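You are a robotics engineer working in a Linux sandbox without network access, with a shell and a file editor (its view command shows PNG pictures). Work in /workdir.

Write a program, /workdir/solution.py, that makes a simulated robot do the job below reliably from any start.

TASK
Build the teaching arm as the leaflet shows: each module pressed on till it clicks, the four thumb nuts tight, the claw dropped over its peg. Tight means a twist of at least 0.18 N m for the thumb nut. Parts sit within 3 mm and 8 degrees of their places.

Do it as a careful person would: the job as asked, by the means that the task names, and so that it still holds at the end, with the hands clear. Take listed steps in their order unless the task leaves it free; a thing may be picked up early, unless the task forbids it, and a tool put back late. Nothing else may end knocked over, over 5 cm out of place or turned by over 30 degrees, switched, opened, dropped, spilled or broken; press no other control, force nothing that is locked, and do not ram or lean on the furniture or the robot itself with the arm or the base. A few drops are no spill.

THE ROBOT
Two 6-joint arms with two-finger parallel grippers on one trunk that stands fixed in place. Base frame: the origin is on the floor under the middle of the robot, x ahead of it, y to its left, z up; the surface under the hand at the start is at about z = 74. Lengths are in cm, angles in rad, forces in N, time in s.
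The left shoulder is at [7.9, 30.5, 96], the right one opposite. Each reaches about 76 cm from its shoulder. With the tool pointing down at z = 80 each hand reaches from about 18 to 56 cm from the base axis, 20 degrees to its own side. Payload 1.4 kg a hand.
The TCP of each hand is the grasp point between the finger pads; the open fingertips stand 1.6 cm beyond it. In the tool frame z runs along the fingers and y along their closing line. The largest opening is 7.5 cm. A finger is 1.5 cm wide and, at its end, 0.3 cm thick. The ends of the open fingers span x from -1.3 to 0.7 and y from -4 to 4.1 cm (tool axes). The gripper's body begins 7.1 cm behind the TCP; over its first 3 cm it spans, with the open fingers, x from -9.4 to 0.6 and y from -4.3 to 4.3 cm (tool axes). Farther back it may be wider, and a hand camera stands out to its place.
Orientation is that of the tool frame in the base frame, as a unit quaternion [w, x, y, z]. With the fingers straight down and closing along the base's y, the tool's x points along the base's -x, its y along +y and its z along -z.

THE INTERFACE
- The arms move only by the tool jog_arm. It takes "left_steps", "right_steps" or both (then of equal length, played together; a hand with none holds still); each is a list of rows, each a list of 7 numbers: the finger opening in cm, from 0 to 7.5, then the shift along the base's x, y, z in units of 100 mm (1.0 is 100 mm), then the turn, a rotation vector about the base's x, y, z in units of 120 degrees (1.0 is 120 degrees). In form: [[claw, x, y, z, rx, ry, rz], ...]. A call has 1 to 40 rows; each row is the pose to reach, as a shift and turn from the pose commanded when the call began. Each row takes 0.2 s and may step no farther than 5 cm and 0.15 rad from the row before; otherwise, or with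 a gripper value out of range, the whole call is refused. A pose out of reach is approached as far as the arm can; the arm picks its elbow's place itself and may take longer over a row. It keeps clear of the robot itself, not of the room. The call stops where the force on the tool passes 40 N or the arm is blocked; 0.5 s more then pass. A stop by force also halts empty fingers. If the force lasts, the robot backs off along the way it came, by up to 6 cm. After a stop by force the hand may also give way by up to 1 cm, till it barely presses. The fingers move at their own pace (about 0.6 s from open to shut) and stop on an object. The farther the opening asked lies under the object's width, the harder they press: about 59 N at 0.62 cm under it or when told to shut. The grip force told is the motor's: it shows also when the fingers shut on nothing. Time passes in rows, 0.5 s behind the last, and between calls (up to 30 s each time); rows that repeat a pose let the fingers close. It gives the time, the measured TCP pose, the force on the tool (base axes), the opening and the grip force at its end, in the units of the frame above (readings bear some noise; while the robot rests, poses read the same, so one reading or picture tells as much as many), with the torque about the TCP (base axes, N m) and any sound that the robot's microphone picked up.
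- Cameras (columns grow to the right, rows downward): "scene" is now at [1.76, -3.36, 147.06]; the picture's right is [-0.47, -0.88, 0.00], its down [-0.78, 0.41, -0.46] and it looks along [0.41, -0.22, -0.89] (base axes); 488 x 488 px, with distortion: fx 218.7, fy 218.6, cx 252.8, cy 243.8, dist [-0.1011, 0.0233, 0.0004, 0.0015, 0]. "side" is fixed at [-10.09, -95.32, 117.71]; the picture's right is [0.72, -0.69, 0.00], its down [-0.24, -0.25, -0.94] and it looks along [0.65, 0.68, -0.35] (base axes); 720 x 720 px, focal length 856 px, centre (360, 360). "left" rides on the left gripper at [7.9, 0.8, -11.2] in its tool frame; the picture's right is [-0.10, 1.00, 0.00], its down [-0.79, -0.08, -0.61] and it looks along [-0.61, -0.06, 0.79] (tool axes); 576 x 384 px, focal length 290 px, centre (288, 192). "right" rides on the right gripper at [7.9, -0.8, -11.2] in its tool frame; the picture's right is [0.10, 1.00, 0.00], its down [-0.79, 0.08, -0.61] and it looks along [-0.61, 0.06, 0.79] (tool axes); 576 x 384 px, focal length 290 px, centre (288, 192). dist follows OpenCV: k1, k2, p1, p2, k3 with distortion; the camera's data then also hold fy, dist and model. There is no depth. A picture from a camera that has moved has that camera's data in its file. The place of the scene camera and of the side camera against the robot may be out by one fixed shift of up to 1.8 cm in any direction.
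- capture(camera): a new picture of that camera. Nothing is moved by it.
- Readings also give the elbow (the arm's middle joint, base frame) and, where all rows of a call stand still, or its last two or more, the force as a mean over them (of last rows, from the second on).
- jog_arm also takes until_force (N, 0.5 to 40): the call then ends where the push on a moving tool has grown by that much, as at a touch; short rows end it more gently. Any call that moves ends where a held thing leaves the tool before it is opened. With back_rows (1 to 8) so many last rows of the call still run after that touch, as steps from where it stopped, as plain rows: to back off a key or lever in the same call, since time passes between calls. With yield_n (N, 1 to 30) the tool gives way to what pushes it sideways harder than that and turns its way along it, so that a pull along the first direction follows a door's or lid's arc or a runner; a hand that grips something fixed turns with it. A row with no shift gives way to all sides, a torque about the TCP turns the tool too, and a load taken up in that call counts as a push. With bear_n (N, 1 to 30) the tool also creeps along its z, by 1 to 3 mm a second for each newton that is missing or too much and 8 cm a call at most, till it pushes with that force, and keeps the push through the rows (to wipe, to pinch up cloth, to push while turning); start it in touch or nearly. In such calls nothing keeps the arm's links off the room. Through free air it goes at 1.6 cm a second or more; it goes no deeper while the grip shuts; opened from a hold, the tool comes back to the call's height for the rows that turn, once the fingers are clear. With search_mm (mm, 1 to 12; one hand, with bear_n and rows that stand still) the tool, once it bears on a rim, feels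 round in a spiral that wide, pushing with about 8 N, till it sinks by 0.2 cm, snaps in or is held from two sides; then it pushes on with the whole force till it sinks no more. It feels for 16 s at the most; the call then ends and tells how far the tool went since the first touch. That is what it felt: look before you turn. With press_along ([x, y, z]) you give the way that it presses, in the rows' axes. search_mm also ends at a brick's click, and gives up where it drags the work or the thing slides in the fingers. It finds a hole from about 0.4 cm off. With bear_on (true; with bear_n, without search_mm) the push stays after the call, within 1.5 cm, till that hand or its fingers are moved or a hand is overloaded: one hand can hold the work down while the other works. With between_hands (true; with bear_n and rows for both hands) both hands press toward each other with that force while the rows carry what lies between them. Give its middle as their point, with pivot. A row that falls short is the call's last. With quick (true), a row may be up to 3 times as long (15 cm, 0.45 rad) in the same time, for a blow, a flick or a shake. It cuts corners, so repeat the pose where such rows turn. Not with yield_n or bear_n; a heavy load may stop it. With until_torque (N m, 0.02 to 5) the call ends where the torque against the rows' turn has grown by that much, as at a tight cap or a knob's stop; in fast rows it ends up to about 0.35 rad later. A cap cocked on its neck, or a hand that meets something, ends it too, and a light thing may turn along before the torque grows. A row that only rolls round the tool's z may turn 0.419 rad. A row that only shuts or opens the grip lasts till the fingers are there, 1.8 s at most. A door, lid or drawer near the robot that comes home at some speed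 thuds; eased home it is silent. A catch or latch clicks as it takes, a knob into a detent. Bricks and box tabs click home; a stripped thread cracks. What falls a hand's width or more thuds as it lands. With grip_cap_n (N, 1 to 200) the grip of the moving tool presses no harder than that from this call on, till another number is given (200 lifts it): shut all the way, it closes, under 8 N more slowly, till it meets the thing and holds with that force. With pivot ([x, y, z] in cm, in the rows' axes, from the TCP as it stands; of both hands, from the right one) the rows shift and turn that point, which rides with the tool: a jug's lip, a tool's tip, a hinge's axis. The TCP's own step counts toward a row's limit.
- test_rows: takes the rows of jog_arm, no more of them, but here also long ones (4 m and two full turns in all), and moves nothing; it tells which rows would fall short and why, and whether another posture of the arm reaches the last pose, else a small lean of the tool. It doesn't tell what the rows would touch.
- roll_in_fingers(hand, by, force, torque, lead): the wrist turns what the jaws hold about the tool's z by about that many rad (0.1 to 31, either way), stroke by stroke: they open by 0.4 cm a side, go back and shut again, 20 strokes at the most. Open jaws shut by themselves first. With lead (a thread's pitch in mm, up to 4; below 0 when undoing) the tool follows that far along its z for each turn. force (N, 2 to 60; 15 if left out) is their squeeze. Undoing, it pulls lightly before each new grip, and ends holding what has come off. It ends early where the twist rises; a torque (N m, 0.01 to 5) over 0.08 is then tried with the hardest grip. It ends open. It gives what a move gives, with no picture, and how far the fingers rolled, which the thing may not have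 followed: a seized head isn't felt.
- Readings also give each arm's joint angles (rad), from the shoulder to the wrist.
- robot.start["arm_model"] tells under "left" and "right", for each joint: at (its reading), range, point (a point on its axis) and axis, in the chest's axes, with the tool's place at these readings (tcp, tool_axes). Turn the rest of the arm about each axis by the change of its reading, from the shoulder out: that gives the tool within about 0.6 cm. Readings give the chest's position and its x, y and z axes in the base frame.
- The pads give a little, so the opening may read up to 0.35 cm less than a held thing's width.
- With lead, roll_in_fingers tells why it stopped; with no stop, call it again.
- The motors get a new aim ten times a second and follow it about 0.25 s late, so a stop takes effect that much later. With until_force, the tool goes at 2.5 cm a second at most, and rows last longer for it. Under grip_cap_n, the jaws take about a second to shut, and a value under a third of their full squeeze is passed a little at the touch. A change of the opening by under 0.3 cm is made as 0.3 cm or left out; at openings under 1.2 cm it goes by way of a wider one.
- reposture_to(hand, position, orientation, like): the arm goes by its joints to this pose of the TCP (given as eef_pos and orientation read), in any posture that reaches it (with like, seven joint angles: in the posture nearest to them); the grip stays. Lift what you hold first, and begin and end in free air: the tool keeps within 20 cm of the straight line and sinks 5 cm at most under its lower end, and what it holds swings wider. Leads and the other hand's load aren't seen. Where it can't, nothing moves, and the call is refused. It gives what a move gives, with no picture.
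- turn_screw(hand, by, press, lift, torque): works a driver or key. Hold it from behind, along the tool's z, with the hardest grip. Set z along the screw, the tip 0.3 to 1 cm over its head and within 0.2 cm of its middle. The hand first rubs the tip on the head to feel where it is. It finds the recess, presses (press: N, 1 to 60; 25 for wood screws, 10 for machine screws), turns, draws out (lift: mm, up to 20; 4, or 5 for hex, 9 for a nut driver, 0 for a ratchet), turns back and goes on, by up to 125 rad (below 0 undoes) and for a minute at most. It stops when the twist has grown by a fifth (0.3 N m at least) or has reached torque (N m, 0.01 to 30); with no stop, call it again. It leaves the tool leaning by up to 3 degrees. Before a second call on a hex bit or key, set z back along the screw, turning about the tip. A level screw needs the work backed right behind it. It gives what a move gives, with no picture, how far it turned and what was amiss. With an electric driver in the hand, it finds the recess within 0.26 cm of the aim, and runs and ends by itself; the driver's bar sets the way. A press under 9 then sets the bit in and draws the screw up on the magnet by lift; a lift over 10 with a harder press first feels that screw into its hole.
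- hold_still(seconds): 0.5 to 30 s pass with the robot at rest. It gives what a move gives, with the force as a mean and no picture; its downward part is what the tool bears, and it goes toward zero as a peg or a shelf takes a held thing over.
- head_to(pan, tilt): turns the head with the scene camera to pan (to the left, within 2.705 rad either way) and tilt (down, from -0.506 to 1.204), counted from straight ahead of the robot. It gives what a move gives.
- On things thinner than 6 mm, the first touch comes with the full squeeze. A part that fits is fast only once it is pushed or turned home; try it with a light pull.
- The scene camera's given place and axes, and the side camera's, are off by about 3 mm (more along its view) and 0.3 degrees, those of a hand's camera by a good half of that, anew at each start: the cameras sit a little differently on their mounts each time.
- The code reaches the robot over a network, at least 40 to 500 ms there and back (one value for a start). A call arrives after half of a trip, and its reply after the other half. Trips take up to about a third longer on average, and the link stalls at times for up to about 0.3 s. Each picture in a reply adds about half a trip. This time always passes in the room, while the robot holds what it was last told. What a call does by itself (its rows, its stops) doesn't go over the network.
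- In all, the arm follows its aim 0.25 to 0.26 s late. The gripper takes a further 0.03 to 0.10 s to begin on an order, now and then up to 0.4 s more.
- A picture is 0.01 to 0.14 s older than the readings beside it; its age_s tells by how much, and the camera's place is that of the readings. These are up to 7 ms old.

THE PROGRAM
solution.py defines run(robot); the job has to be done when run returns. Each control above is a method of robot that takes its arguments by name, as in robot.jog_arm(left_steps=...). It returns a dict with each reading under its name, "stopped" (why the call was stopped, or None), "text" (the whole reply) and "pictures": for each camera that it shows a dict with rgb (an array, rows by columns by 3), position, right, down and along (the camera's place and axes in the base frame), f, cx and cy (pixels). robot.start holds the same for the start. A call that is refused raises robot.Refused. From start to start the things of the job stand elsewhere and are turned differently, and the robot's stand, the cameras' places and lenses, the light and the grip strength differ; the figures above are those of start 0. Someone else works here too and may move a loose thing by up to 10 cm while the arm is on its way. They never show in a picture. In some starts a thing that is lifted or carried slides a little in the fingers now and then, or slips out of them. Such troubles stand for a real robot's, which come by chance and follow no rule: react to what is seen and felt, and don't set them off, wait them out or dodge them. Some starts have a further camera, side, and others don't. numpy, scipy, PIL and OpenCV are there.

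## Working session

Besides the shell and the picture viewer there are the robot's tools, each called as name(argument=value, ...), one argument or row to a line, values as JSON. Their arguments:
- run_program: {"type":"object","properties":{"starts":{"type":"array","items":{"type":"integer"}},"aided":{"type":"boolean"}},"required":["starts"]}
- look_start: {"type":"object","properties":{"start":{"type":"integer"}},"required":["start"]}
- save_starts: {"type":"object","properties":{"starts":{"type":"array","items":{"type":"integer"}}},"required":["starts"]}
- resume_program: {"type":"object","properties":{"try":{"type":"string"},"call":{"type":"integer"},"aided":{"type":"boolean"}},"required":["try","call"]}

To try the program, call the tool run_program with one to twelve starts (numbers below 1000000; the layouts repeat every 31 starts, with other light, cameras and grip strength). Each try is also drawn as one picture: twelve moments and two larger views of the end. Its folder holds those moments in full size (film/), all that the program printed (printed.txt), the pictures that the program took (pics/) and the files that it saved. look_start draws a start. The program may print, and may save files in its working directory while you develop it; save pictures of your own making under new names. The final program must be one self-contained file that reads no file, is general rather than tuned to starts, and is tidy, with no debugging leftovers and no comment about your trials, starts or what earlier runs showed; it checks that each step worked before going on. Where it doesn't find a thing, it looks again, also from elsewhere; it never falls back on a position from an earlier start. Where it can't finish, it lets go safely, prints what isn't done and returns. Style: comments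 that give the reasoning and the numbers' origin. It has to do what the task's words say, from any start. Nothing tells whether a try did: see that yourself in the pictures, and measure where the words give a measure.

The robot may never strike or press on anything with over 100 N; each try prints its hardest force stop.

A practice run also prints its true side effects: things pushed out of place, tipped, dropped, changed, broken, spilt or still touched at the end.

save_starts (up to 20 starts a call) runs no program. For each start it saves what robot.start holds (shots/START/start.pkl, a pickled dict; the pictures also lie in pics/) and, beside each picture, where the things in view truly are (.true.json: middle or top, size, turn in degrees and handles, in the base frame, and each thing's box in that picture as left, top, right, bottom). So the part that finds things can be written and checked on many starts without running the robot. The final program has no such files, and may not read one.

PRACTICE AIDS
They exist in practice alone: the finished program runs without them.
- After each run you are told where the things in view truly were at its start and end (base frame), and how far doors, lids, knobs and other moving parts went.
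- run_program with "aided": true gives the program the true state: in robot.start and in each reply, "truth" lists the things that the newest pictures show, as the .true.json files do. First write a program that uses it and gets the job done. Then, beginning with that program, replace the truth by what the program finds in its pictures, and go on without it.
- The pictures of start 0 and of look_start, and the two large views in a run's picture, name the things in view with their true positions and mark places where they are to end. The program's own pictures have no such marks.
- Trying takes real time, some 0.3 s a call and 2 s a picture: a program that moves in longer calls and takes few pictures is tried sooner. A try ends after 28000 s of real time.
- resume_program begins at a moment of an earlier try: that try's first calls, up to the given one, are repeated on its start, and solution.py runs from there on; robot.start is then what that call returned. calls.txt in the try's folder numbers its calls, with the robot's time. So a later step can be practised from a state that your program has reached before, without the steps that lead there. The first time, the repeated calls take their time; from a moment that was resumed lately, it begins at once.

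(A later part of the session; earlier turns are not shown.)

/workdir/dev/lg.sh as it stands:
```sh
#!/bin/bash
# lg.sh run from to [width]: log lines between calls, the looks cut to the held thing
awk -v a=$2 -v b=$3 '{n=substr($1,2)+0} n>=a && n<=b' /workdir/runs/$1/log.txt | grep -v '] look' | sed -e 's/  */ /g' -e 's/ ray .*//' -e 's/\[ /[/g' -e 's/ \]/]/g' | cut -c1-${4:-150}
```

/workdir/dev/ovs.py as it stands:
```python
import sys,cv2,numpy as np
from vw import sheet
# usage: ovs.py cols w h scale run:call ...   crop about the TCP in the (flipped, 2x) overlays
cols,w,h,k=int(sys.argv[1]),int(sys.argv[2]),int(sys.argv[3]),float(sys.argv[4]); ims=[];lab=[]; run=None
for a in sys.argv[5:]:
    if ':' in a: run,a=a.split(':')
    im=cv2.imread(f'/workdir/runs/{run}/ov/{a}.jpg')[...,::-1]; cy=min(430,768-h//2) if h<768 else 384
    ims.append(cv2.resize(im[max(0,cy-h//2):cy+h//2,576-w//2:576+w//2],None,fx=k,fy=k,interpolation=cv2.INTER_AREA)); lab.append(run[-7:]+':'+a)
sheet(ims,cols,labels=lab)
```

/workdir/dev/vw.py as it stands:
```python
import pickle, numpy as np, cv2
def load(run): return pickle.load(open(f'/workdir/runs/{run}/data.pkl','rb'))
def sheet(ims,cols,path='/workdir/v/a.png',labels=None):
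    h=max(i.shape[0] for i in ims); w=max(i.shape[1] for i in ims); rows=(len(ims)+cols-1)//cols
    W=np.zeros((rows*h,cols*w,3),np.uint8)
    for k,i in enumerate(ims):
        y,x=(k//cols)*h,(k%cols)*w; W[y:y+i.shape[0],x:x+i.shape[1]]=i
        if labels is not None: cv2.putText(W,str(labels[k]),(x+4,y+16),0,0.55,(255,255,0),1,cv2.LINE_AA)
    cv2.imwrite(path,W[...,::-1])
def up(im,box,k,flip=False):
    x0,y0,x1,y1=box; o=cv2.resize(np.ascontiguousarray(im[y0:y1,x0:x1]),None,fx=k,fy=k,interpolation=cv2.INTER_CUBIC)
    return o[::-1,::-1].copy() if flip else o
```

View /workdir/v/a.png

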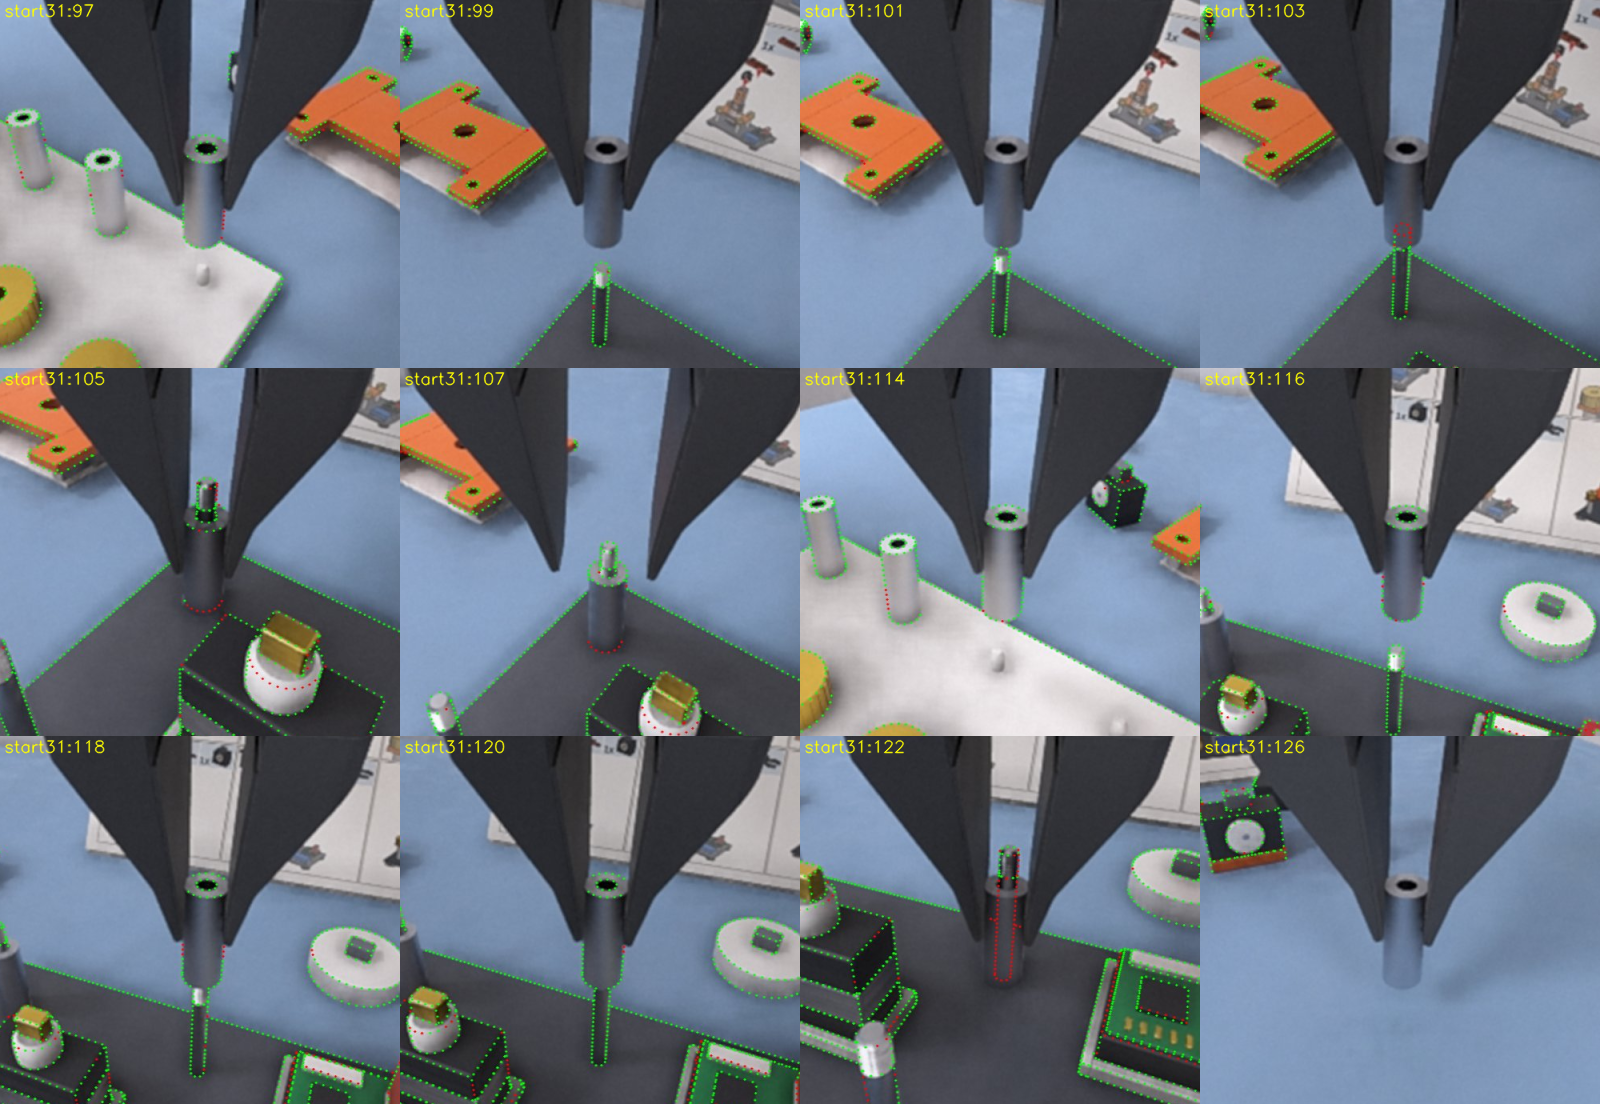

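```bash
cd /workdir/dev; ./lg.sh 020_start32 36 135 150
```

```text
[36 62s] see enter T (0.05 -0.24 0.49|-0.5 0.0 0.2) F [5.1 1. 7.8] aim [0. 0.]
[38 65s] see enter F (0.03 -0.07 1.21|-0.5 0.0 -0.0) F [-7.5 -2.5 -0.7] aim [0. 0.]
[40 68s] see enter T (-0.05 0.01 0.12|0.1 -0.1 -0.0) F [1.6 0.1 3.9] aim [0. 0.]
[41 71s] HEARD snap None
[41 71s] push 22 [-3.1 -0.4 24.6] 1 (-0.29 -0.14 -0.55|0.5 1.0 -0.1)
[43 74s] released (-0.00 -0.04 0.07|0.0 0.1 -0.0) 0.69 clicks 1
[43 74s] ===== battery right 90 10 cost 0.3 7.5 7.0
[45 78s] approach (0.78 -0.05 -4.84|0.3 -0.3 0.2) moved (0.00 -0.00 -0.00|0.0 -0.0 -0.0)
[47 81s] approach (0.38 -0.09 -1.99|0.2 0.1 0.2) moved (0.00 -0.00 -0.00|-0.0 -0.0 -0.0)
[48 84s] gripped 5.51 58.1 [-1.1 -0.6 1.] (-0.32 0.03 -0.02|-0.2 0.5 0.1)
[50 86s] lifted (-0.07 -0.00 -0.00|0.0 0.2 -0.0) 0.82 5.51
[51 90s] HEARD None stopped in row 8 (right hand): the held thing left the tool; the commanded pose is now the measured one
[51 90s] SETBACK battery stopped in row 8 (right hand): the held thing left the tool; the commanded pose is now the measured one | fit:2237 set_on:221
[52 91s] SEEK battery [46.31 -28.54 74.]
[54 92s] guess battery 0.28 [41.42 -29.14 73.99] -88
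[54 92s] find battery 0.96 (array([41.2, -29.4, 74.]), 0)
[54 92s] guess battery 0.77 [41.21 -29.41 74.] 1
[54 92s] ===== battery right 90 0 cost 1.1 7.5 7.0
[56 99s] approach (0.34 -0.19 -4.54|-0.5 -0.4 0.6) moved (0.01 0.01 0.00|-0.2 -0.0 0.0)
[58 102s] approach (0.03 0.03 -2.21|-0.2 -0.1 -0.3) moved (0.01 -0.00 0.00|-0.4 0.0 -0.0)
[59 105s] gripped 5.51 57.8 [-3.8 -0.7 2.8] (-0.05 -0.04 0.14|0.0 0.2 -0.3)
[61 107s] lifted (0.00 -0.00 0.03|-0.0 0.3 0.1) 0.81 5.51
[63 116s] see enter F (0.17 -0.11 2.71|-0.0 -0.4 0.8) F [-0.4 0.2 1.3] aim [0. 0.]
[65 118s] see enter F (0.06 0.21 1.13|0.4 -0.5 -0.2) F [1.1 -0.6 1.1] aim [0. 0.]
[67 121s] see enter T (-0.15 -0.02 0.47|0.1 0.1 0.0) F [3.1 -0.3 5.8] aim [0. 0.]
[69 124s] see enter T (-0.16 -0.05 0.46|-0.1 0.5 -0.2) F [3.1 -0.5 4.] aim [0. 0.]
[71 127s] see enter F (-0.26 -0.18 1.21|-0.2 0.2 -0.0) F [0.5 0.8 0.9] aim [0. 0.]
[73 130s] see enter T (-0.14 0.20 0.49|0.6 -0.2 0.1) F [0.1 0.3 6.7] aim [0. 0.]
[75 133s] see enter T (-0.06 0.20 0.55|0.4 0.3 -0.2) F [-6.5 -1.8 4.2] aim [0. 0.]
[77 135s] see enter F (-0.00 0.16 1.25|0.4 0.1 -0.3) F [-0.5 -1.3 0.1] aim [0. 0.]
[79 138s] see enter T (0.04 0.03 0.05|0.0 -0.2 0.0) F [-4.9 -1. 2.2] aim [0. 0.]
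[80 141s] push 22 [-0.3 0.6 23.4] 0 (-0.13 -0.11 -0.33|-0.4 -0.0 0.1)
[82 142s] see push T (0.06 0.03 0.03|-0.0 -0.5 0.2) F [-3.9 -0.8 5.9] aim [0.03 0.02]
[84 145s] released (0.04 0.04 0.05|0.0 0.2 0.3) 0.79 clicks 0
[84 145s] ===== servo left 90 40 cost 1.4 6.4 4.9
[87 155s] approach (3.41 0.48 -3.58|0.2 -1.0 0.5) moved (0.01 -0.02 0.00|-0.0 -0.0 0.1)
[89 158s] approach (1.42 0.25 -1.74|0.1 0.0 -0.4) moved (0.00 -0.02 0.01|-0.0 0.0 0.2)
[90 161s] gripped 3.92 57.6 [-0.3 -0.4 2.2] (-0.31 -0.17 -0.11|0.1 0.4 0.1)
[92 163s] lifted (-0.00 0.01 0.01|-0.0 -0.3 0.1) 0.69 3.92
[94 168s] see enter F (0.08 -0.40 2.83|-0.7 -0.0 -0.6) F [-1.5 1.8 0.9] aim [0. 0.]
[96 170s] see enter F (-0.24 0.08 0.83|-0.0 0.1 0.4) F [-0.9 -1. 1.] aim [0. 0.]
[98 173s] see enter T (-0.08 0.20 0.56|0.8 0.0 0.4) F [-6.9 7.6 5.2] aim [0. 0.]
[100 177s] see enter T (-0.05 0.18 0.55|1.1 0.0 0.7) F [-6.3 5.3 4.2] aim [0. 0.]
[102 179s] see enter F (0.03 0.02 1.15|0.4 -0.3 0.4) F [-6.5 7.3 0.5] aim [0. 0.]
[104 182s] see enter T (-0.20 -0.01 0.55|0.0 0.2 -0.3) F [-6.1 6.4 4.9] aim [0. 0.]
[106 185s] see enter T (-0.20 0.00 0.53|0.5 0.8 -0.3) F [2.9 -5.9 6.4] aim [0. 0.]
[108 187s] see enter F (-0.26 -0.11 1.09|-0.2 0.6 -0.1) F [1.4 -2.1 0.] aim [0. 0.]
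[110 190s] see enter T (-0.01 0.00 0.21|-0.1 0.0 -0.1) F [-5.7 5.1 0.8] aim [0. 0.]
[111 193s] HEARD snap None
[111 193s] push 22 [-7.3 5.3 25.4] 1 (-0.31 0.20 -0.73|1.1 0.5 -0.1)
[113 196s] released (-0.00 0.02 0.05|0.0 0.1 -0.0) 0.82 clicks 1
[113 196s] ===== radio right 90 10 cost 0.2 3.8 2.8
[116 206s] approach (0.88 0.49 -4.58|0.1 -0.4 0.8) moved (0.01 0.00 0.00|0.0 -0.0 0.3)
[118 208s] approach (0.24 -0.15 -2.08|-0.0 0.2 -0.5) moved (0.01 0.00 0.00|0.0 -0.0 0.4)
[119 212s] gripped 1.29 58.0 [-3.1 1.1 4.] (0.15 -0.01 -0.08|0.2 -0.1 -0.1)
[121 213s] lifted (0.05 -0.00 0.02|0.1 -0.0 -0.0) 0.78 1.29
[123 219s] see enter F (-0.13 -0.01 2.87|-0.0 -0.1 0.7) F [-0.1 -0.1 1.9] aim [0. 0.]
[125 221s] see enter F (-0.13 0.12 1.18|0.3 0.0 0.2) F [-1.5 -0.3 1.6] aim [0. 0.]
[127 224s] see enter T (0.16 0.13 0.65|0.1 -0.3 -0.3) F [-1.7 -0.1 6.] aim [0. 0.]
[129 228s] see enter T (-0.01 0.03 0.53|-0.3 -0.2 -0.3) F [-8.2 -1.2 2.7] aim [0. 0.]
[131 230s] see enter F (-0.08 -0.12 1.09|-0.6 0.2 -0.2) F [4.7 1.1 -0.5] aim [0. -0.04]
[133 233s] see enter T (-0.02 0.02 0.44|0.3 0.0 -0.0) F [7.5 0.8 4.] aim [0. -0.04]
[134 236s] HEARD snap None
[134 236s] push 22 [2.8 0.2 20.2] 1 (-0.17 -0.12 -0.48|-0.1 0.5 -0.0)
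```

```bash
cd /workdir/dev; grep -n "=====\|SETBACK" ../runs/020_start{34,47,48,49}/log.txt | cut -c16-170
```

```text
rt34/log.txt:24:[20 24s] ===== board right 90 10 cost 0.4 7.5 7.0
rt34/log.txt:54:[49 74s] ===== battery right 90 10 cost 0.5 7.5 7.0
rt34/log.txt:74:[67 103s] ===== servo left 90 20 cost 0.2 6.4 5.4
rt34/log.txt:92:[84 133s] ===== radio right 90 10 cost 0.0 3.8 2.8
rt34/log.txt:122:[113 179s] ===== spacer 1 left 75 25 cost 0.2 3.8 2.8
rt34/log.txt:144:[131 210s] ===== spacer 2 left 75 35 cost 0.5 3.8 2.8
rt34/log.txt:164:[148 238s] ===== spacer 3 left 90 10 cost 0.0 3.8 2.8
rt34/log.txt:194:[175 280s] ===== spacer 4 left 90 20 cost 0.2 3.8 2.8
rt34/log.txt:227:[200 328s] ===== deck left 90 15 cost 0.5 4.6 3.6
rt34/log.txt:259:[228 376s] ===== nut 1 left 75 25 cost 0.2 4.9 3.9
rt34/log.txt:278:[245 403s] ===== strokes nut 1 left tilt 30 sweep 130
rt34/log.txt:284:[250 413s] SETBACK nut 1 stopped in row 15 (left hand): the held thing left the tool; the commanded pose is now the measured one | fit:224
rt34/log.txt:285:[251 416s] ===== strokes nut 1 left tilt 35 sweep 140
rt34/log.txt:295:[257 428s] SETBACK nut 1 the arm cannot reach that far | fit:2240 tighten:2224 run:1977 stroke:1953 rows_for:1006
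rt34/log.txt:296:[257 428s] SETBACK nut 1 the arm cannot reach that far | fit:2232 free_hands:2180 let_go:1736 rows_for:1006
rt34/log.txt:297:[257 428s] SETBACK nut 1 the arm cannot reach that far | fit:2232 free_hands:2180 let_go:1736 rows_for:1006
rt34/log.txt:298:[257 428s] SETBACK nut 1 the arm cannot reach that far | fit:2232 free_hands:2180 let_go:1736 rows_for:1006
rt47/log.txt:24:[21 24s] ===== board right 90 35 cost 1.3 7.5 7.0
rt47/log.txt:42:[38 60s] ===== battery right 90 20 cost 0.5 7.5 7.0
rt47/log.txt:62:[56 85s] ===== servo left 90 35 cost 0.7 6.4 5.4
rt47/log.txt:80:[73 116s] ===== radio right 90 30 cost 0.6 3.8 2.8
rt47/log.txt:118:[110 170s] ===== spacer 1 left 105 35 cost 0.6 3.8 2.8
rt47/log.txt:151:[137 217s] ===== spacer 2 left 105 45 cost 0.9 3.8 2.8
rt47/log.txt:170:[154 243s] ===== spacer 3 left 120 25 cost 0.2 3.8 2.8
rt47/log.txt:191:[171 270s] ===== spacer 4 left 120 30 cost 0.3 3.8 2.8
rt47/log.txt:218:[194 306s] ===== deck left 90 20 cost 0.6 4.6 3.6
rt47/log.txt:237:[211 331s] ===== nut 1 left 105 40 cost 0.8 4.9 3.9
rt47/log.txt:255:[228 356s] ===== strokes nut 1 left tilt 50 sweep 110
rt47/log.txt:264:[234 368s] SETBACK nut 1 the base is not where it was | fit:2240 tighten:2224 run:1978 see:1938 confirm:1136
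rt47/log.txt:269:[237 378s] ===== strokes nut 1 left tilt 50 sweep 110
rt47/log.txt:275:[243 397s] SETBACK nut 1 stopped in row 23 (left hand): the held thing left the tool; the commanded pose is now the measured one | fit:224
rt47/log.txt:276:[244 399s] ===== strokes nut 1 left tilt 50 sweep 110
rt47/log.txt:285:[250 411s] SETBACK nut 1 the base is not where it was | fit:2240 tighten:2224 run:1978 see:1938 confirm:1136
rt47/log.txt:290:[253 421s] ===== strokes nut 1 left tilt 50 sweep 110
rt47/log.txt:299:[260 437s] SETBACK nut 1 the base is not where it was | fit:2240 tighten:2224 run:1978 see:1938 confirm:1136
rt47/log.txt:304:[263 447s] ===== strokes nut 1 left tilt 50 sweep 110
rt47/log.txt:310:[269 462s] SETBACK nut 1 stopped in row 11 (left hand): the held thing left the tool; the commanded pose is now the measured one | fit:224
rt48/log.txt:24:[21 24s] ===== board right 90 25 cost 0.5 7.5 7.0
rt48/log.txt:42:[38 57s] ===== battery right 90 10 cost 0.3 7.5 7.0
rt48/log.txt:62:[56 83s] ===== servo right 90 30 cost 0.6 6.4 5.4
rt48/log.txt:80:[72 108s] ===== radio right 90 25 cost 0.3 3.8 2.8
rt48/log.txt:98:[88 133s] ===== spacer 1 left 75 30 cost 0.3 3.8 2.8
rt48/log.txt:120:[106 162s] ===== spacer 2 left 90 40 cost 0.7 3.8 2.8
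rt48/log.txt:141:[123 189s] ===== spacer 3 left 90 20 cost 0.1 3.8 2.8
rt48/log.txt:162:[140 215s] ===== spacer 4 left 105 30 cost 0.3 3.8 2.8
rt48/log.txt:183:[157 242s] ===== deck left 90 20 cost 0.6 4.6 3.6
rt48/log.txt:207:[179 276s] ===== nut 1 left 75 30 cost 0.5 4.9 3.9
rt48/log.txt:225:[196 300s] ===== strokes nut 1 left tilt 45 sweep 120
rt48/log.txt:234:[202 312s] SETBACK nut 1 the base is not where it was | fit:2240 tighten:2224 run:1978 see:1938 confirm:1136
rt48/log.txt:237:[203 316s] SETBACK nut 1 stopped in row 11 (left hand): the held thing left the tool; the commanded pose is now the measured one | fit:223
rt48/log.txt:245:[206 323s] ===== strokes nut 1 left tilt 10 sweep 180
rt48/log.txt:266:[221 369s] SETBACK nut 1 the arm cannot reach that far | fit:2240 tighten:2224 run:1977 stroke:1953 rows_for:1006
rt48/log.txt:267:[221 369s] SETBACK nut 1 the arm cannot reach that far | fit:2232 free_hands:2180 let_go:1736 rows_for:1006
rt48/log.txt:268:[221 369s] SETBACK nut 1 the arm cannot reach that far | fit:2232 free_hands:2180 let_go:1736 rows_for:1006
rt49/log.txt:24:[21 26s] ===== board right 90 15 cost 0.4 7.5 7.0
rt49/log.txt:46:[39 64s] ===== battery right 90 5 cost 0.6 7.5 7.0
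rt49/log.txt:71:[63 99s] ===== servo left 90 10 cost 0.2 6.4 5.4
rt49/log.txt:98:[88 141s] ===== radio right 90 15 cost 0.0 3.8 2.8
rt49/log.txt:118:[107 174s] ===== spacer 1 left 60 15 cost 0.0 3.8 2.8
rt49/log.txt:141:[127 208s] ===== spacer 2 left 75 25 cost 0.2 3.8 2.8
rt49/log.txt:163:[144 238s] ===== spacer 3 left 75 10 cost 0.0 3.8 2.8
rt49/log.txt:184:[161 268s] ===== spacer 4 left 90 15 cost 0.0 3.8 2.8
rt49/log.txt:217:[190 315s] ===== deck left 90 10 cost 0.5 4.6 3.6
rt49/log.txt:249:[216 363s] ===== nut 1 left 60 15 cost 0.1 4.9 3.9
rt49/log.txt:279:[245 405s] ===== strokes nut 1 left tilt 10 sweep 200
rt49/log.txt:312:[283 510s] ===== nut 2 left 60 25 cost 0.3 4.9 3.9
rt49/log.txt:330:[300 539s] ===== strokes nut 2 left tilt 35 sweep 130
rt49/log.txt:361:[324 605s] SETBACK nut 2 the arm cannot reach that far | fit:2240 tighten:2224 run:1977 stroke:1953 rows_for:1006
rt49/log.txt:362:[324 605s] SETBACK nut 2 the arm cannot reach that far | fit:2232 free_hands:2180 let_go:1736 rows_for:1006
rt49/log.txt:363:[324 605s] SETBACK nut 2 the arm cannot reach that far | fit:2232 free_hands:2180 let_go:1736 rows_for:1006
rt49/log.txt:364:[324 605s] SETBACK nut 2 the arm cannot reach that far | fit:2232 free_hands:2180 let_go:1736 rows_for:1006
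rt49/log.txt:365:[324 605s] SETBACK nut 2 the arm cannot reach that far | fit:2232 free_hands:2180 let_go:1736 rows_for:1006
```

```bash
cd /workdir/dev; ./lg.sh 020_start32 133 140 150; echo; ./lg.sh 020_start49 240 325 170; echo;  ./lg.sh 020_start47 226 270 170
```

```text
[133 233s] see enter T (-0.02 0.02 0.44|0.3 0.0 -0.0) F [7.5 0.8 4.] aim [0. -0.04]
[134 236s] HEARD snap None
[134 236s] push 22 [2.8 0.2 20.2] 1 (-0.17 -0.12 -0.48|-0.1 0.5 -0.0)
[136 238s] released (-0.03 0.08 0.18|-0.1 -0.2 -0.7) 0.74 clicks 1
[136 238s] ===== spacer 1 left 75 30 cost 0.3 3.8 2.8
[139 247s] approach (2.37 -1.13 -4.03|-0.8 -0.7 -0.3) moved (-0.00 -0.01 0.00|-0.0 0.0 -0.0)

[241 398s] see enter T (0.06 0.05 0.56|-0.0 -0.2 0.1) F [-3.8 1.3 3.2] aim [0. 0.]
[243 401s] see catch_thread T (0.03 0.05 0.55|-0.4 0.2 -49.8) F [-11.1 4. -9.7] aim [0. 0.]
[245 405s] released (0.01 0.02 0.56|-0.1 -0.0 0.0) 0.73 clicks 0
[245 405s] ===== strokes nut 1 left tilt 10 sweep 200
[247 408s] nut (0.03 0.02 0.56|-0.1 0.1 30.0) tq [-0.06 -0.02 -0.05] grip 0.2 3.63 F [-1.7 2. 0.4] off (-0.43 0.41 4.64|-0.6 -0.4 -0.3)
[249 411s] nut (0.03 0.02 0.57|-0.1 0.1 30.0) tq [-0.03 0.07 -0.08] grip 0.1 3.63 F [0.5 0.1 1.4] off (-0.22 0.11 0.15|-0.3 -0.1 0.4)
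[251 420s] nut (0.03 0.03 0.51|-0.0 0.0 30.0) tq [-0.03 -0.02 0.05] grip 19.7 2.43 F [-9. 5. -0.1] off (0.04 0.01 0.01|0.1 -0.2 0.5)
[253 427s] nut (0.02 0.03 0.48|0.0 0.0 30.0) tq [0.02 0.09 0.07] grip 25.6 2.46 F [-5.8 3.4 0.6] off (0.07 0.06 -0.04|-0.1 0.2 0.5)
[255 434s] nut (0.02 0.03 0.43|0.1 0.0 30.0) tq [-0.03 0.03 0.08] grip 19.9 2.46 F [-3.8 2.6 2.3] off (-0.01 -0.05 -0.01|-0.3 0.2 0.4)
[257 440s] nut (0.01 0.03 0.39|0.2 -0.0 30.0) tq [-0.03 0.06 0.07] grip 20.1 2.46 F [-7. 2.6 0.] off (0.00 -0.02 -0.08|-0.4 0.2 0.2)
[259 447s] nut (0.01 0.03 0.35|0.2 -0.1 30.0) tq [-0.1 -0.09 0.07] grip 19.8 2.46 F [-8.2 4.1 -0.1] off (0.00 -0.03 -0.01|-0.2 0.2 0.6)
[261 454s] nut (0.01 0.03 0.30|0.2 -0.1 30.0) tq [-0.01 0.09 0.02] grip 20.3 2.46 F [-2.4 1.2 0.] off (0.05 0.04 -0.02|-0.2 -0.0 0.3)
[263 460s] nut (0.01 0.03 0.27|0.3 -0.1 30.0) tq [-0.02 0.13 0.04] grip 25.1 2.46 F [3.9 -1. 3.6] off (0.04 0.03 -0.08|-0.2 0.1 0.6)
[265 467s] nut (0.01 0.03 0.21|0.3 -0.1 30.0) tq [-0.03 0.05 0.08] grip 20.2 2.46 F [2.1 0.2 3.8] off (0.07 0.04 0.00|0.1 0.3 0.3)
[267 474s] nut (0.01 0.04 0.17|0.3 -0.2 30.0) tq [-0.02 0.08 0.04] grip 19.8 2.43 F [2. -0.4 3.5] off (0.06 0.05 -0.06|-0.2 -0.1 0.6)
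[269 481s] nut (0.01 0.04 0.13|0.3 -0.1 30.0) tq [-0.02 -0.01 0.03] grip 20.5 2.43 F [-6.2 3.2 0.1] off (0.04 0.02 -0.06|0.2 -0.0 0.3)
[272 487s] prove 40 [0.03 0.05 0.07] 31.2
[274 492s] nut (0.01 0.04 0.06|0.3 -0.2 30.0) tq [-0.08 -0.14 0.05] grip 19.8 2.43 F [-9. 4.5 -0.5] off (0.06 0.05 -0.04|0.3 0.1 0.4)
[276 499s] nut (0.00 0.04 0.03|0.3 -0.2 30.0) tq [-0.07 -0.01 0.2] grip 20.7 2.43 F [0.4 -0.6 0.8] off (-0.08 -0.13 0.00|-0.4 0.5 1.1)
[280 506s] prove 40 [0.19 0.08 0.25 0.38] 28.4
[283 510s] nut (0.01 0.03 0.01|0.3 -0.1 30.0) tq [0.03 -0.03 0.02] grip 0.1 3.72 F [1.4 -1.2 -2.2] off (-0.58 0.47 3.01|0.4 0.4 0.1)
[283 510s] ===== nut 2 left 60 25 cost 0.3 4.9 3.9
[285 515s] approach (2.14 -0.06 -3.99|0.0 -0.7 0.1) moved (0.00 0.00 0.00|-0.0 -0.0 -0.0)
[287 517s] approach (0.86 -0.08 -2.13|0.0 0.3 0.0) moved (-0.00 0.00 0.00|-0.0 -0.0 -0.0)
[288 521s] gripped 2.43 51.7 [-4. 0.1 3.2] (-0.10 -0.01 0.07|0.0 0.2 -0.1)
[290 522s] lifted (-0.09 0.00 -0.03|0.0 0.0 0.0) 0.85 2.43
[292 528s] see enter F (0.05 0.19 2.89|0.3 -0.2 -0.6) F [-7.6 6.7 -1.2] aim [0. 0.]
[294 530s] see enter F (-0.01 0.11 1.10|0.1 -0.0 -0.5) F [0.1 0.1 1.3] aim [0. 0.]
[296 533s] see enter T (0.01 0.02 0.61|0.4 -0.1 0.2) F [0.4 -0.5 8.4] aim [0. 0.]
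[298 536s] see catch_thread T (0.00 0.02 0.61|0.1 0.1 -49.4) F [8.6 -4.7 -1.] aim [0. 0.]
[300 539s] released (0.02 0.01 0.58|-0.1 -0.1 -0.0) 0.72 clicks 0
[300 539s] ===== strokes nut 2 left tilt 35 sweep 130
[302 542s] nut (0.01 0.01 0.59|-0.1 -0.1 15.0) tq [0.02 0.02 -0.05] grip 0.0 3.63 F [5.7 -3.6 -0.5] off (-2.38 1.72 3.21|0.3 0.8 -0.4)
[304 545s] nut (0.01 0.00 0.61|-0.1 -0.3 15.0) tq [0.05 0.03 -0.03] grip 0.2 3.63 F [-6.3 4.4 0.3] off (0.22 -0.02 0.49|-0.6 -0.3 0.1)
[306 552s] nut (0.00 0.00 0.57|-0.1 -0.4 15.0) tq [0.08 0.06 0.08] grip 17.9 2.4 F [-3.6 -1.7 -2.9] off (-0.07 -0.56 0.25|-1.2 0.1 -0.1)
[308 557s] guess nut 2 0.68 [53.62 -0.58 80.22] -60
[308 557s] nut (0.10 -0.06 0.49|-0.1 -0.5 23.6) tq [0.02 0.05 0.08] grip 20.2 2.43 F [-2.4 -2.6 -5.2] off (-0.10 -0.66 0.50|-1.1 -0.1 -0.0)
[310 565s] nut (0.07 -0.05 0.49|-0.2 -0.5 23.6) tq [-0.08 -0.06 0.05] grip 22.3 2.4 F [-4.5 -0.7 0.4] off (-0.07 -0.44 -0.21|-0.8 0.1 -0.5)
[312 570s] guess base 0.8 [50.38 -0.22 73.99] -82
[312 570s] nut (0.01 -0.03 0.48|-0.2 -0.6 23.6) tq [0.05 0.06 0.05] grip 17.6 2.4 F [-1.6 -2.4 -6.3] off (-0.11 -0.67 0.18|-0.8 0.0 0.2)
[314 577s] nut (-0.00 -0.03 0.47|-0.2 -0.5 23.6) tq [0.09 0.18 0.07] grip 23.6 2.43 F [5.7 -5.2 -0.2] off (-0.11 -0.64 -0.41|-1.2 0.0 -0.2)
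[316 583s] nut (-0.02 -0.03 0.45|-0.1 -0.5 23.6) tq [0.07 0.1 0.06] grip 22.0 2.4 F [2.1 -5. -0.6] off (-0.13 -0.79 -0.02|-1.5 0.4 0.0)
[318 588s] nut (-0.03 -0.03 0.41|-0.1 -0.5 23.6) tq [0.14 0.12 0.05] grip 23.7 2.43 F [5.3 -5.6 0.2] off (-0.09 -0.44 -0.47|-0.3 -0.1 -0.3)
[320 594s] nut (-0.04 -0.03 0.42|-0.2 -0.6 23.7) tq [0.08 0.01 0.08] grip 23.5 2.43 F [0.2 -3.3 2.6] off (-0.11 -0.61 -0.34|-1.5 0.5 -0.5)
[322 600s] nut (-0.05 -0.03 0.39|-0.1 -0.6 23.7) tq [0.02 0.01 0.11] grip 19.3 2.4 F [1.3 -3.4 2.3] off (-0.12 -0.69 0.33|-2.0 0.5 -0.3)
[324 605s] nut (-0.05 -0.03 0.34|-0.1 -0.6 23.7) tq [0.04 0.09 0.06] grip 21.5 2.4 F [5.2 -5. -0.2] off (-0.15 -0.80 0.21|-1.9 0.2 0.1)
[324 605s] SETBACK nut 2 the arm cannot reach that far | fit:2240 tighten:2224 run:1977 stroke:1953 rows_for:1006
[324 605s] SETBACK nut 2 the arm cannot reach that far | fit:2232 free_hands:2180 let_go:1736 rows_for:1006
[324 605s] SETBACK nut 2 the arm cannot reach that far | fit:2232 free_hands:2180 let_go:1736 rows_for:1006
[324 605s] SETBACK nut 2 the arm cannot reach that far | fit:2232 free_hands:2180 let_go:1736 rows_for:1006
[324 605s] SETBACK nut 2 the arm cannot reach that far | fit:2232 free_hands:2180 let_go:1736 rows_for:1006
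[325 608s] HEARD None stopped in row 8 (left hand): the held thing left the tool; the commanded pose is now the measured one
[325 608s] END ['nut 2', 'nut 3', 'nut 4', 'disc', 'shoulder', 'upper', 'elbow', 'forearm', 'head', 'claw']
[325 608s] real 1143 cpu 67

[226 354s] see catch_thread T (0.01 0.01 0.58|-0.3 -0.1 -48.8) F [-3.1 1.4 -2.6] aim [0. 0.]
[228 356s] released (-0.00 0.01 0.59|0.1 -0.1 -0.0) 0.76 clicks 0
[228 356s] ===== strokes nut 1 left tilt 50 sweep 110
[230 360s] nut (0.01 0.02 0.58|0.2 -0.1 -15.0) tq [0.03 0.06 -0.08] grip 0.0 3.87 F [5.3 -1.7 -2.2] off (-3.36 1.62 2.56|0.2 0.9 -0.3)
[232 363s] nut (0.01 0.01 0.57|0.4 -0.2 -15.0) tq [-0.06 -0.01 -0.03] grip 0.0 3.87 F [-6.6 2.1 0.6] off (0.31 -0.03 0.38|-0.4 -0.8 0.3)
[234 368s] guess base 0.28 [58.77 -2.77 73.99] -92
[234 368s] find base 0.01 (array([55.1, 16. , 74.]), 0)
[234 368s] SETBACK nut 1 the base is not where it was | fit:2240 tighten:2224 run:1978 see:1938 confirm:1136
[234 368s] SEEK base [59.39 -1.38 73.99]
[237 378s] guess base 0.81 [59.39 -1.42 74.] -91
[237 378s] ===== strokes nut 1 left tilt 50 sweep 110
[240 387s] nut (0.01 0.01 0.57|0.4 -0.2 -15.0) tq [0. 0.06 -0.07] grip 0.0 3.69 F [-0.5 0.7 1.6] off (-3.28 1.25 3.03|0.2 0.3 -0.5)
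[242 389s] nut (0.01 0.00 0.57|0.5 -0.1 -15.0) tq [-0.01 -0.01 -0.03] grip 0.1 3.69 F [-6.1 2.1 1.1] off (0.07 -0.03 0.08|-0.1 -0.3 0.2)
[243 397s] HEARD None stopped in row 23 (left hand): the held thing left the tool; the commanded pose is now the measured one
[243 397s] SETBACK nut 1 stopped in row 23 (left hand): the held thing left the tool; the commanded pose is now the measured one | fit:2240 tighten:2224 run:1977 stroke:1
[244 399s] ===== strokes nut 1 left tilt 50 sweep 110
[246 403s] nut (0.01 0.00 0.56|0.5 -0.1 -15.0) tq [-0.01 0.12 -0.03] grip 0.0 3.73 F [0.8 1.9 2.5] off (-3.01 1.37 3.19|0.3 -0.1 -0.3)
[248 405s] nut (0.01 -0.00 0.54|0.6 -0.2 -15.0) tq [-0.04 -0.05 0.] grip 0.0 3.73 F [-7.3 1.9 1.2] off (0.17 0.03 0.03|-0.0 -0.3 0.2)
[250 411s] guess base 0.6 [59.35 -0.19 73.99] -90
[250 411s] find base 0.0 (array([56.2, 14.6, 74.]), 0)
[250 411s] SETBACK nut 1 the base is not where it was | fit:2240 tighten:2224 run:1978 see:1938 confirm:1136
[250 411s] SEEK base [59.34 -1.32 73.99]
[253 421s] guess base 0.81 [59.37 -1.35 73.99] -91
[253 421s] ===== strokes nut 1 left tilt 50 sweep 110
[256 429s] nut (0.01 -0.00 0.56|0.6 -0.2 -15.0) tq [0.02 0.07 -0.06] grip 0.1 3.74 F [-4.8 1.6 1.2] off (-3.51 1.25 3.04|0.6 0.5 -0.5)
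[258 431s] nut (0.01 -0.01 0.56|0.7 -0.1 -15.0) tq [-0.02 -0.07 -0.08] grip 0.0 3.74 F [-6.6 3. 1.6] off (0.31 0.16 -0.05|-0.1 -0.7 0.5)
[260 437s] guess base 0.26 [59.86 -2.24 73.99] -94
[260 437s] find base -0.01 (array([56.4, 16.2, 74.]), 0)
[260 437s] SETBACK nut 1 the base is not where it was | fit:2240 tighten:2224 run:1978 see:1938 confirm:1136
[260 437s] SEEK base [59.41 -1.24 73.99]
[263 447s] guess base 0.8 [59.38 -1.35 73.99] -91
[263 447s] ===== strokes nut 1 left tilt 50 sweep 110
[266 455s] nut (0.01 -0.01 0.55|0.6 -0.1 -15.0) tq [0. 0.03 -0.05] grip 0.0 3.66 F [-4.8 1.7 2.6] off (-3.38 1.42 3.00|0.4 0.3 -0.4)
[268 457s] nut (0.01 -0.01 0.54|0.7 -0.1 -15.0) tq [-0.02 -0.1 -0.06] grip 0.0 3.66 F [-6.5 3. 0.7] off (0.24 0.07 -0.04|0.1 -0.6 0.3)
[269 462s] HEARD None stopped in row 11 (left hand): the held thing left the tool; the commanded pose is now the measured one
[269 462s] SETBACK nut 1 stopped in row 11 (left hand): the held thing left the tool; the commanded pose is now the measured one | fit:2240 tighten:2224 run:1977 stroke:1
```

```bash
cd /workdir/dev; cat tools.py | head -60; python ovs.py 3 500 460 0.9 020_start32:127 131 133 136 140 142
```

```text
import sys,pickle,json,time,glob,os; sys.path.insert(0,'/workdir/dev')
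os.environ.setdefault('OPENBLAS_NUM_THREADS','1')
from lib import *
from vw import sheet,up
np.set_printoptions(precision=2,suppress=True,linewidth=200)
NAMES={'arm base':'base','battery pack':'battery','spacer':'spacer','deck plate':'deck','claw':'claw','control board':'board','radio module':'radio','base servo':'servo','thumb nut':'nut','turret disc':'disc','large joint servo':'shoulder'}
def calls(run):
    f=open(f'/workdir/runs/{run}/calls.pkl','rb'); st=pickle.load(f); L=[]
    while True:
        try: L.append(pickle.load(f))
        except (EOFError,pickle.UnpicklingError): return st,L
def pic(c):
    (k,p),=c[3]['pictures'].items(); p=dict(p); p['rgb']=cv2.imdecode(p['rgb'],1); return k,p
def truth(start):
    o=[]
    for t in json.load(open(f'/workdir/shots/{start%31}/pics/000_left.true.json'))['things']:
        n=NAMES[t['name']]; T=pose((*t['centre'][:2],t['foot_top_z'][0]),yaw=np.radians(t['yaw'])); T=T@pose(-SHAPES[n].middle*[1,1,0]) if n=='claw' else T
        o.append((n,T))
    return o
def draw(view,cam,edges,k=2,box=None,extra=(),flip=False):
    im=cv2.resize(view.rgb.astype('u1'),None,fx=k,fy=k,interpolation=cv2.INTER_CUBIC); Ci=inv(cam)
    def dots(uv,cols):
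        for p,c in zip((uv+.5)*k-.5,cols):
            if abs(p).max()<5000: cv2.circle(im,tuple(np.round(p*8).astype(int)),8,c,-1,cv2.LINE_AA,3)
    for t,e in edges.items(): dots(view.project(move(Ci@t.pose,e.points)),[(0,255,0) if h>.5 else (255,0,0) for h in e.hit])
    for sh,T in extra:
        T=Ci@T; P=move(T,sh.outline(-T[:3,3]@T[:3,:3],.25)[0]); P=P[P[:,2]>2]; dots(view.project(P),[(255,255,0)]*len(P))
    if box: im=im[box[1]*k:box[3]*k,box[0]*k:box[2]*k]
    return im[::-1,::-1].copy() if flip else im[ WARN:0@0.054] global loadsave.cpp:275 findDecoder imread_('/workdir/runs/020_start32/ov/140.jpg'): can't open/read file: check file path/integrity
Traceback (most recent call last):
  File "/workdir/dev/ovs.py", line 7, in <module>
    im=cv2.imread(f'/workdir/runs/{run}/ov/{a}.jpg')[...,::-1]; cy=min(430,768-h//2) if h<768 else 384
       ~~~~~~~~~~~~~~~~~~~~~~~~~~~~~~~~~~~~~~~~~~~~~^^^^^^^^^^
TypeError: 'NoneType' object is not subscriptable
```

View /workdir/v/a.png

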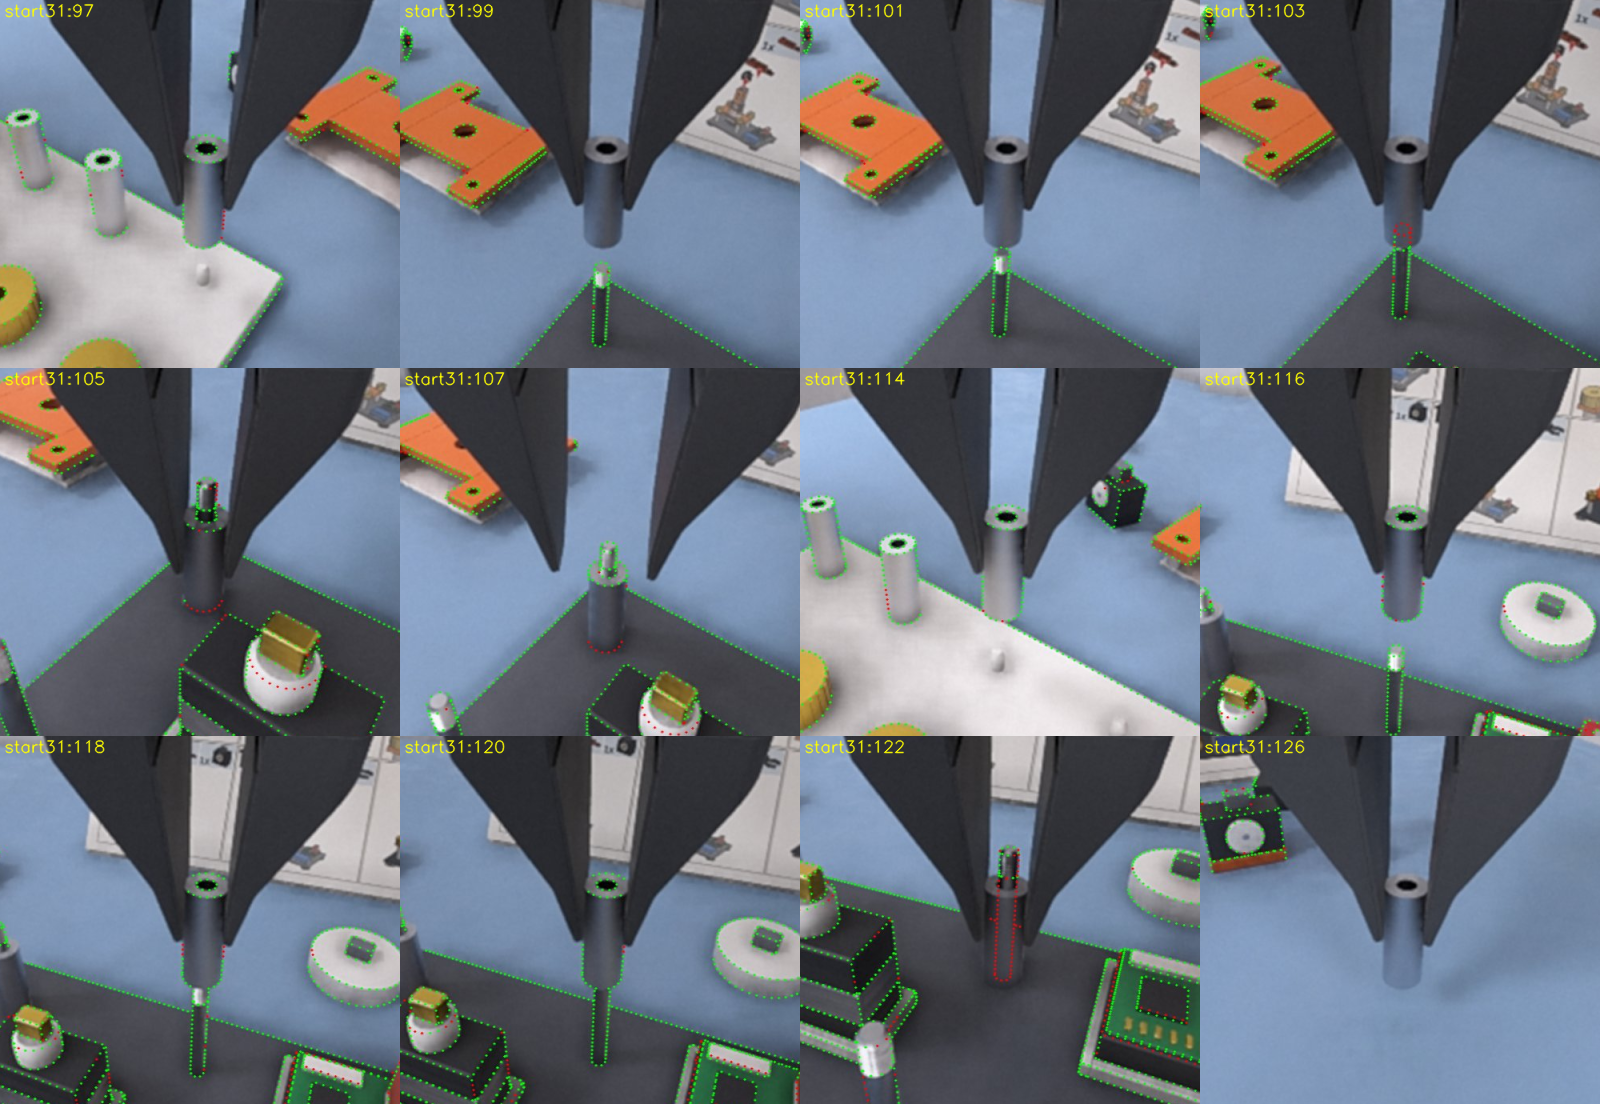

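```bash
cd /workdir/dev; ls ../runs/020_start32/ov | sort -n | tail -22 | tr '\n' ' '; ./lg.sh 020_start32 139 400 150 | tail -22; python ovs.py 3 500 460 0.9 020_start32:127 131 133 136 020_start31:87 90
```

```text
136.jpg 139.jpg 141.jpg 144.jpg 146.jpg 148.jpg 150.jpg 152.jpg 154.jpg 157.jpg 159.jpg 162.jpg 164.jpg 166.jpg 168.jpg 170.jpg 173.jpg 177.jpg 181.jpg 185.jpg 189.jpg 193.jpg [164 303s] see enter F (-0.50 -0.38 6.48|-0.5 -0.3 1.4) F [5.4 3.2 -1.4] aim [0. 0.]
[166 305s] see enter F (0.13 0.03 6.06|0.2 -0.0 -0.5) F [-1.1 0.8 2.5] aim [0. 0.]
[168 309s] see enter T (0.02 0.07 4.68|0.1 0.1 -0.1) F [0.3 -0.5 2.3] aim [0. 0.]
[169 313s] push 2 [-6. -2.7 10.3] 0 (-0.03 0.12 0.23|0.1 -0.0 0.0)
[170 313s] see push T (-0.03 0.06 0.42|0.3 -0.2 -0.0) F [-6. -2.7 10.3] aim [0.02 0.05]
[172 320s] push 2 [-0.6 -0.9 6.7] 0 (0.05 -0.07 -0.03|-0.1 -0.1 -0.2)
[173 320s] guess spacer 2 0.0 [56.75 -12.27 78.25] -127
[173 320s] SETBACK spacer 2 it does not show in the hand | fit:2237 set_on:2215 run:1887 push:1859 see:1766 watch:1729
[177 331s] guess spacer 2 0.5 [32.77 14.94 80.36] -89
[177 331s] SETBACK spacer 2 it does not show in the hand | fit:2232 free_hands:2177 put_down:2145 watch:1729
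[181 337s] guess spacer 2 0.0 [32.99 15.29 80.5] -90
[181 337s] SETBACK spacer 2 it does not show in the hand | fit:2232 free_hands:2177 put_down:2145 watch:1729
[185 342s] guess spacer 2 0.53 [32.86 15.07 80.57] -90
[185 342s] SETBACK spacer 2 it does not show in the hand | fit:2232 free_hands:2177 put_down:2145 watch:1729
[189 348s] guess spacer 2 0.61 [32.97 15.21 80.44] -90
[189 348s] SLID (-2.87 0.01 -2.33|0.7 5.5 1.3) 0.22654785092769894 0.6069252229730522
[191 356s] down -0.1 [-5.2 -6.9 25.1] 18.4
[193 359s] guess spacer 2 0.28 [34.13 17.04 74.01] -89
[193 359s] find spacer 2 0.13 (array([32. , 3.8, 74.7]), 90)
[193 359s] SETBACK spacer 2 the spacer 2 is not where it was | fit:2232 free_hands:2177 put_down:2156 confirm:1136
[195 370s] END ['spacer 2', 'spacer 3', 'spacer 4', 'deck', 'nut 1', 'nut 2', 'nut 3', 'nut 4', 'disc', 'shoulder', 'upper', 'elbow', 'forearm', 'head
[195 370s] real 585 cpu 41
```

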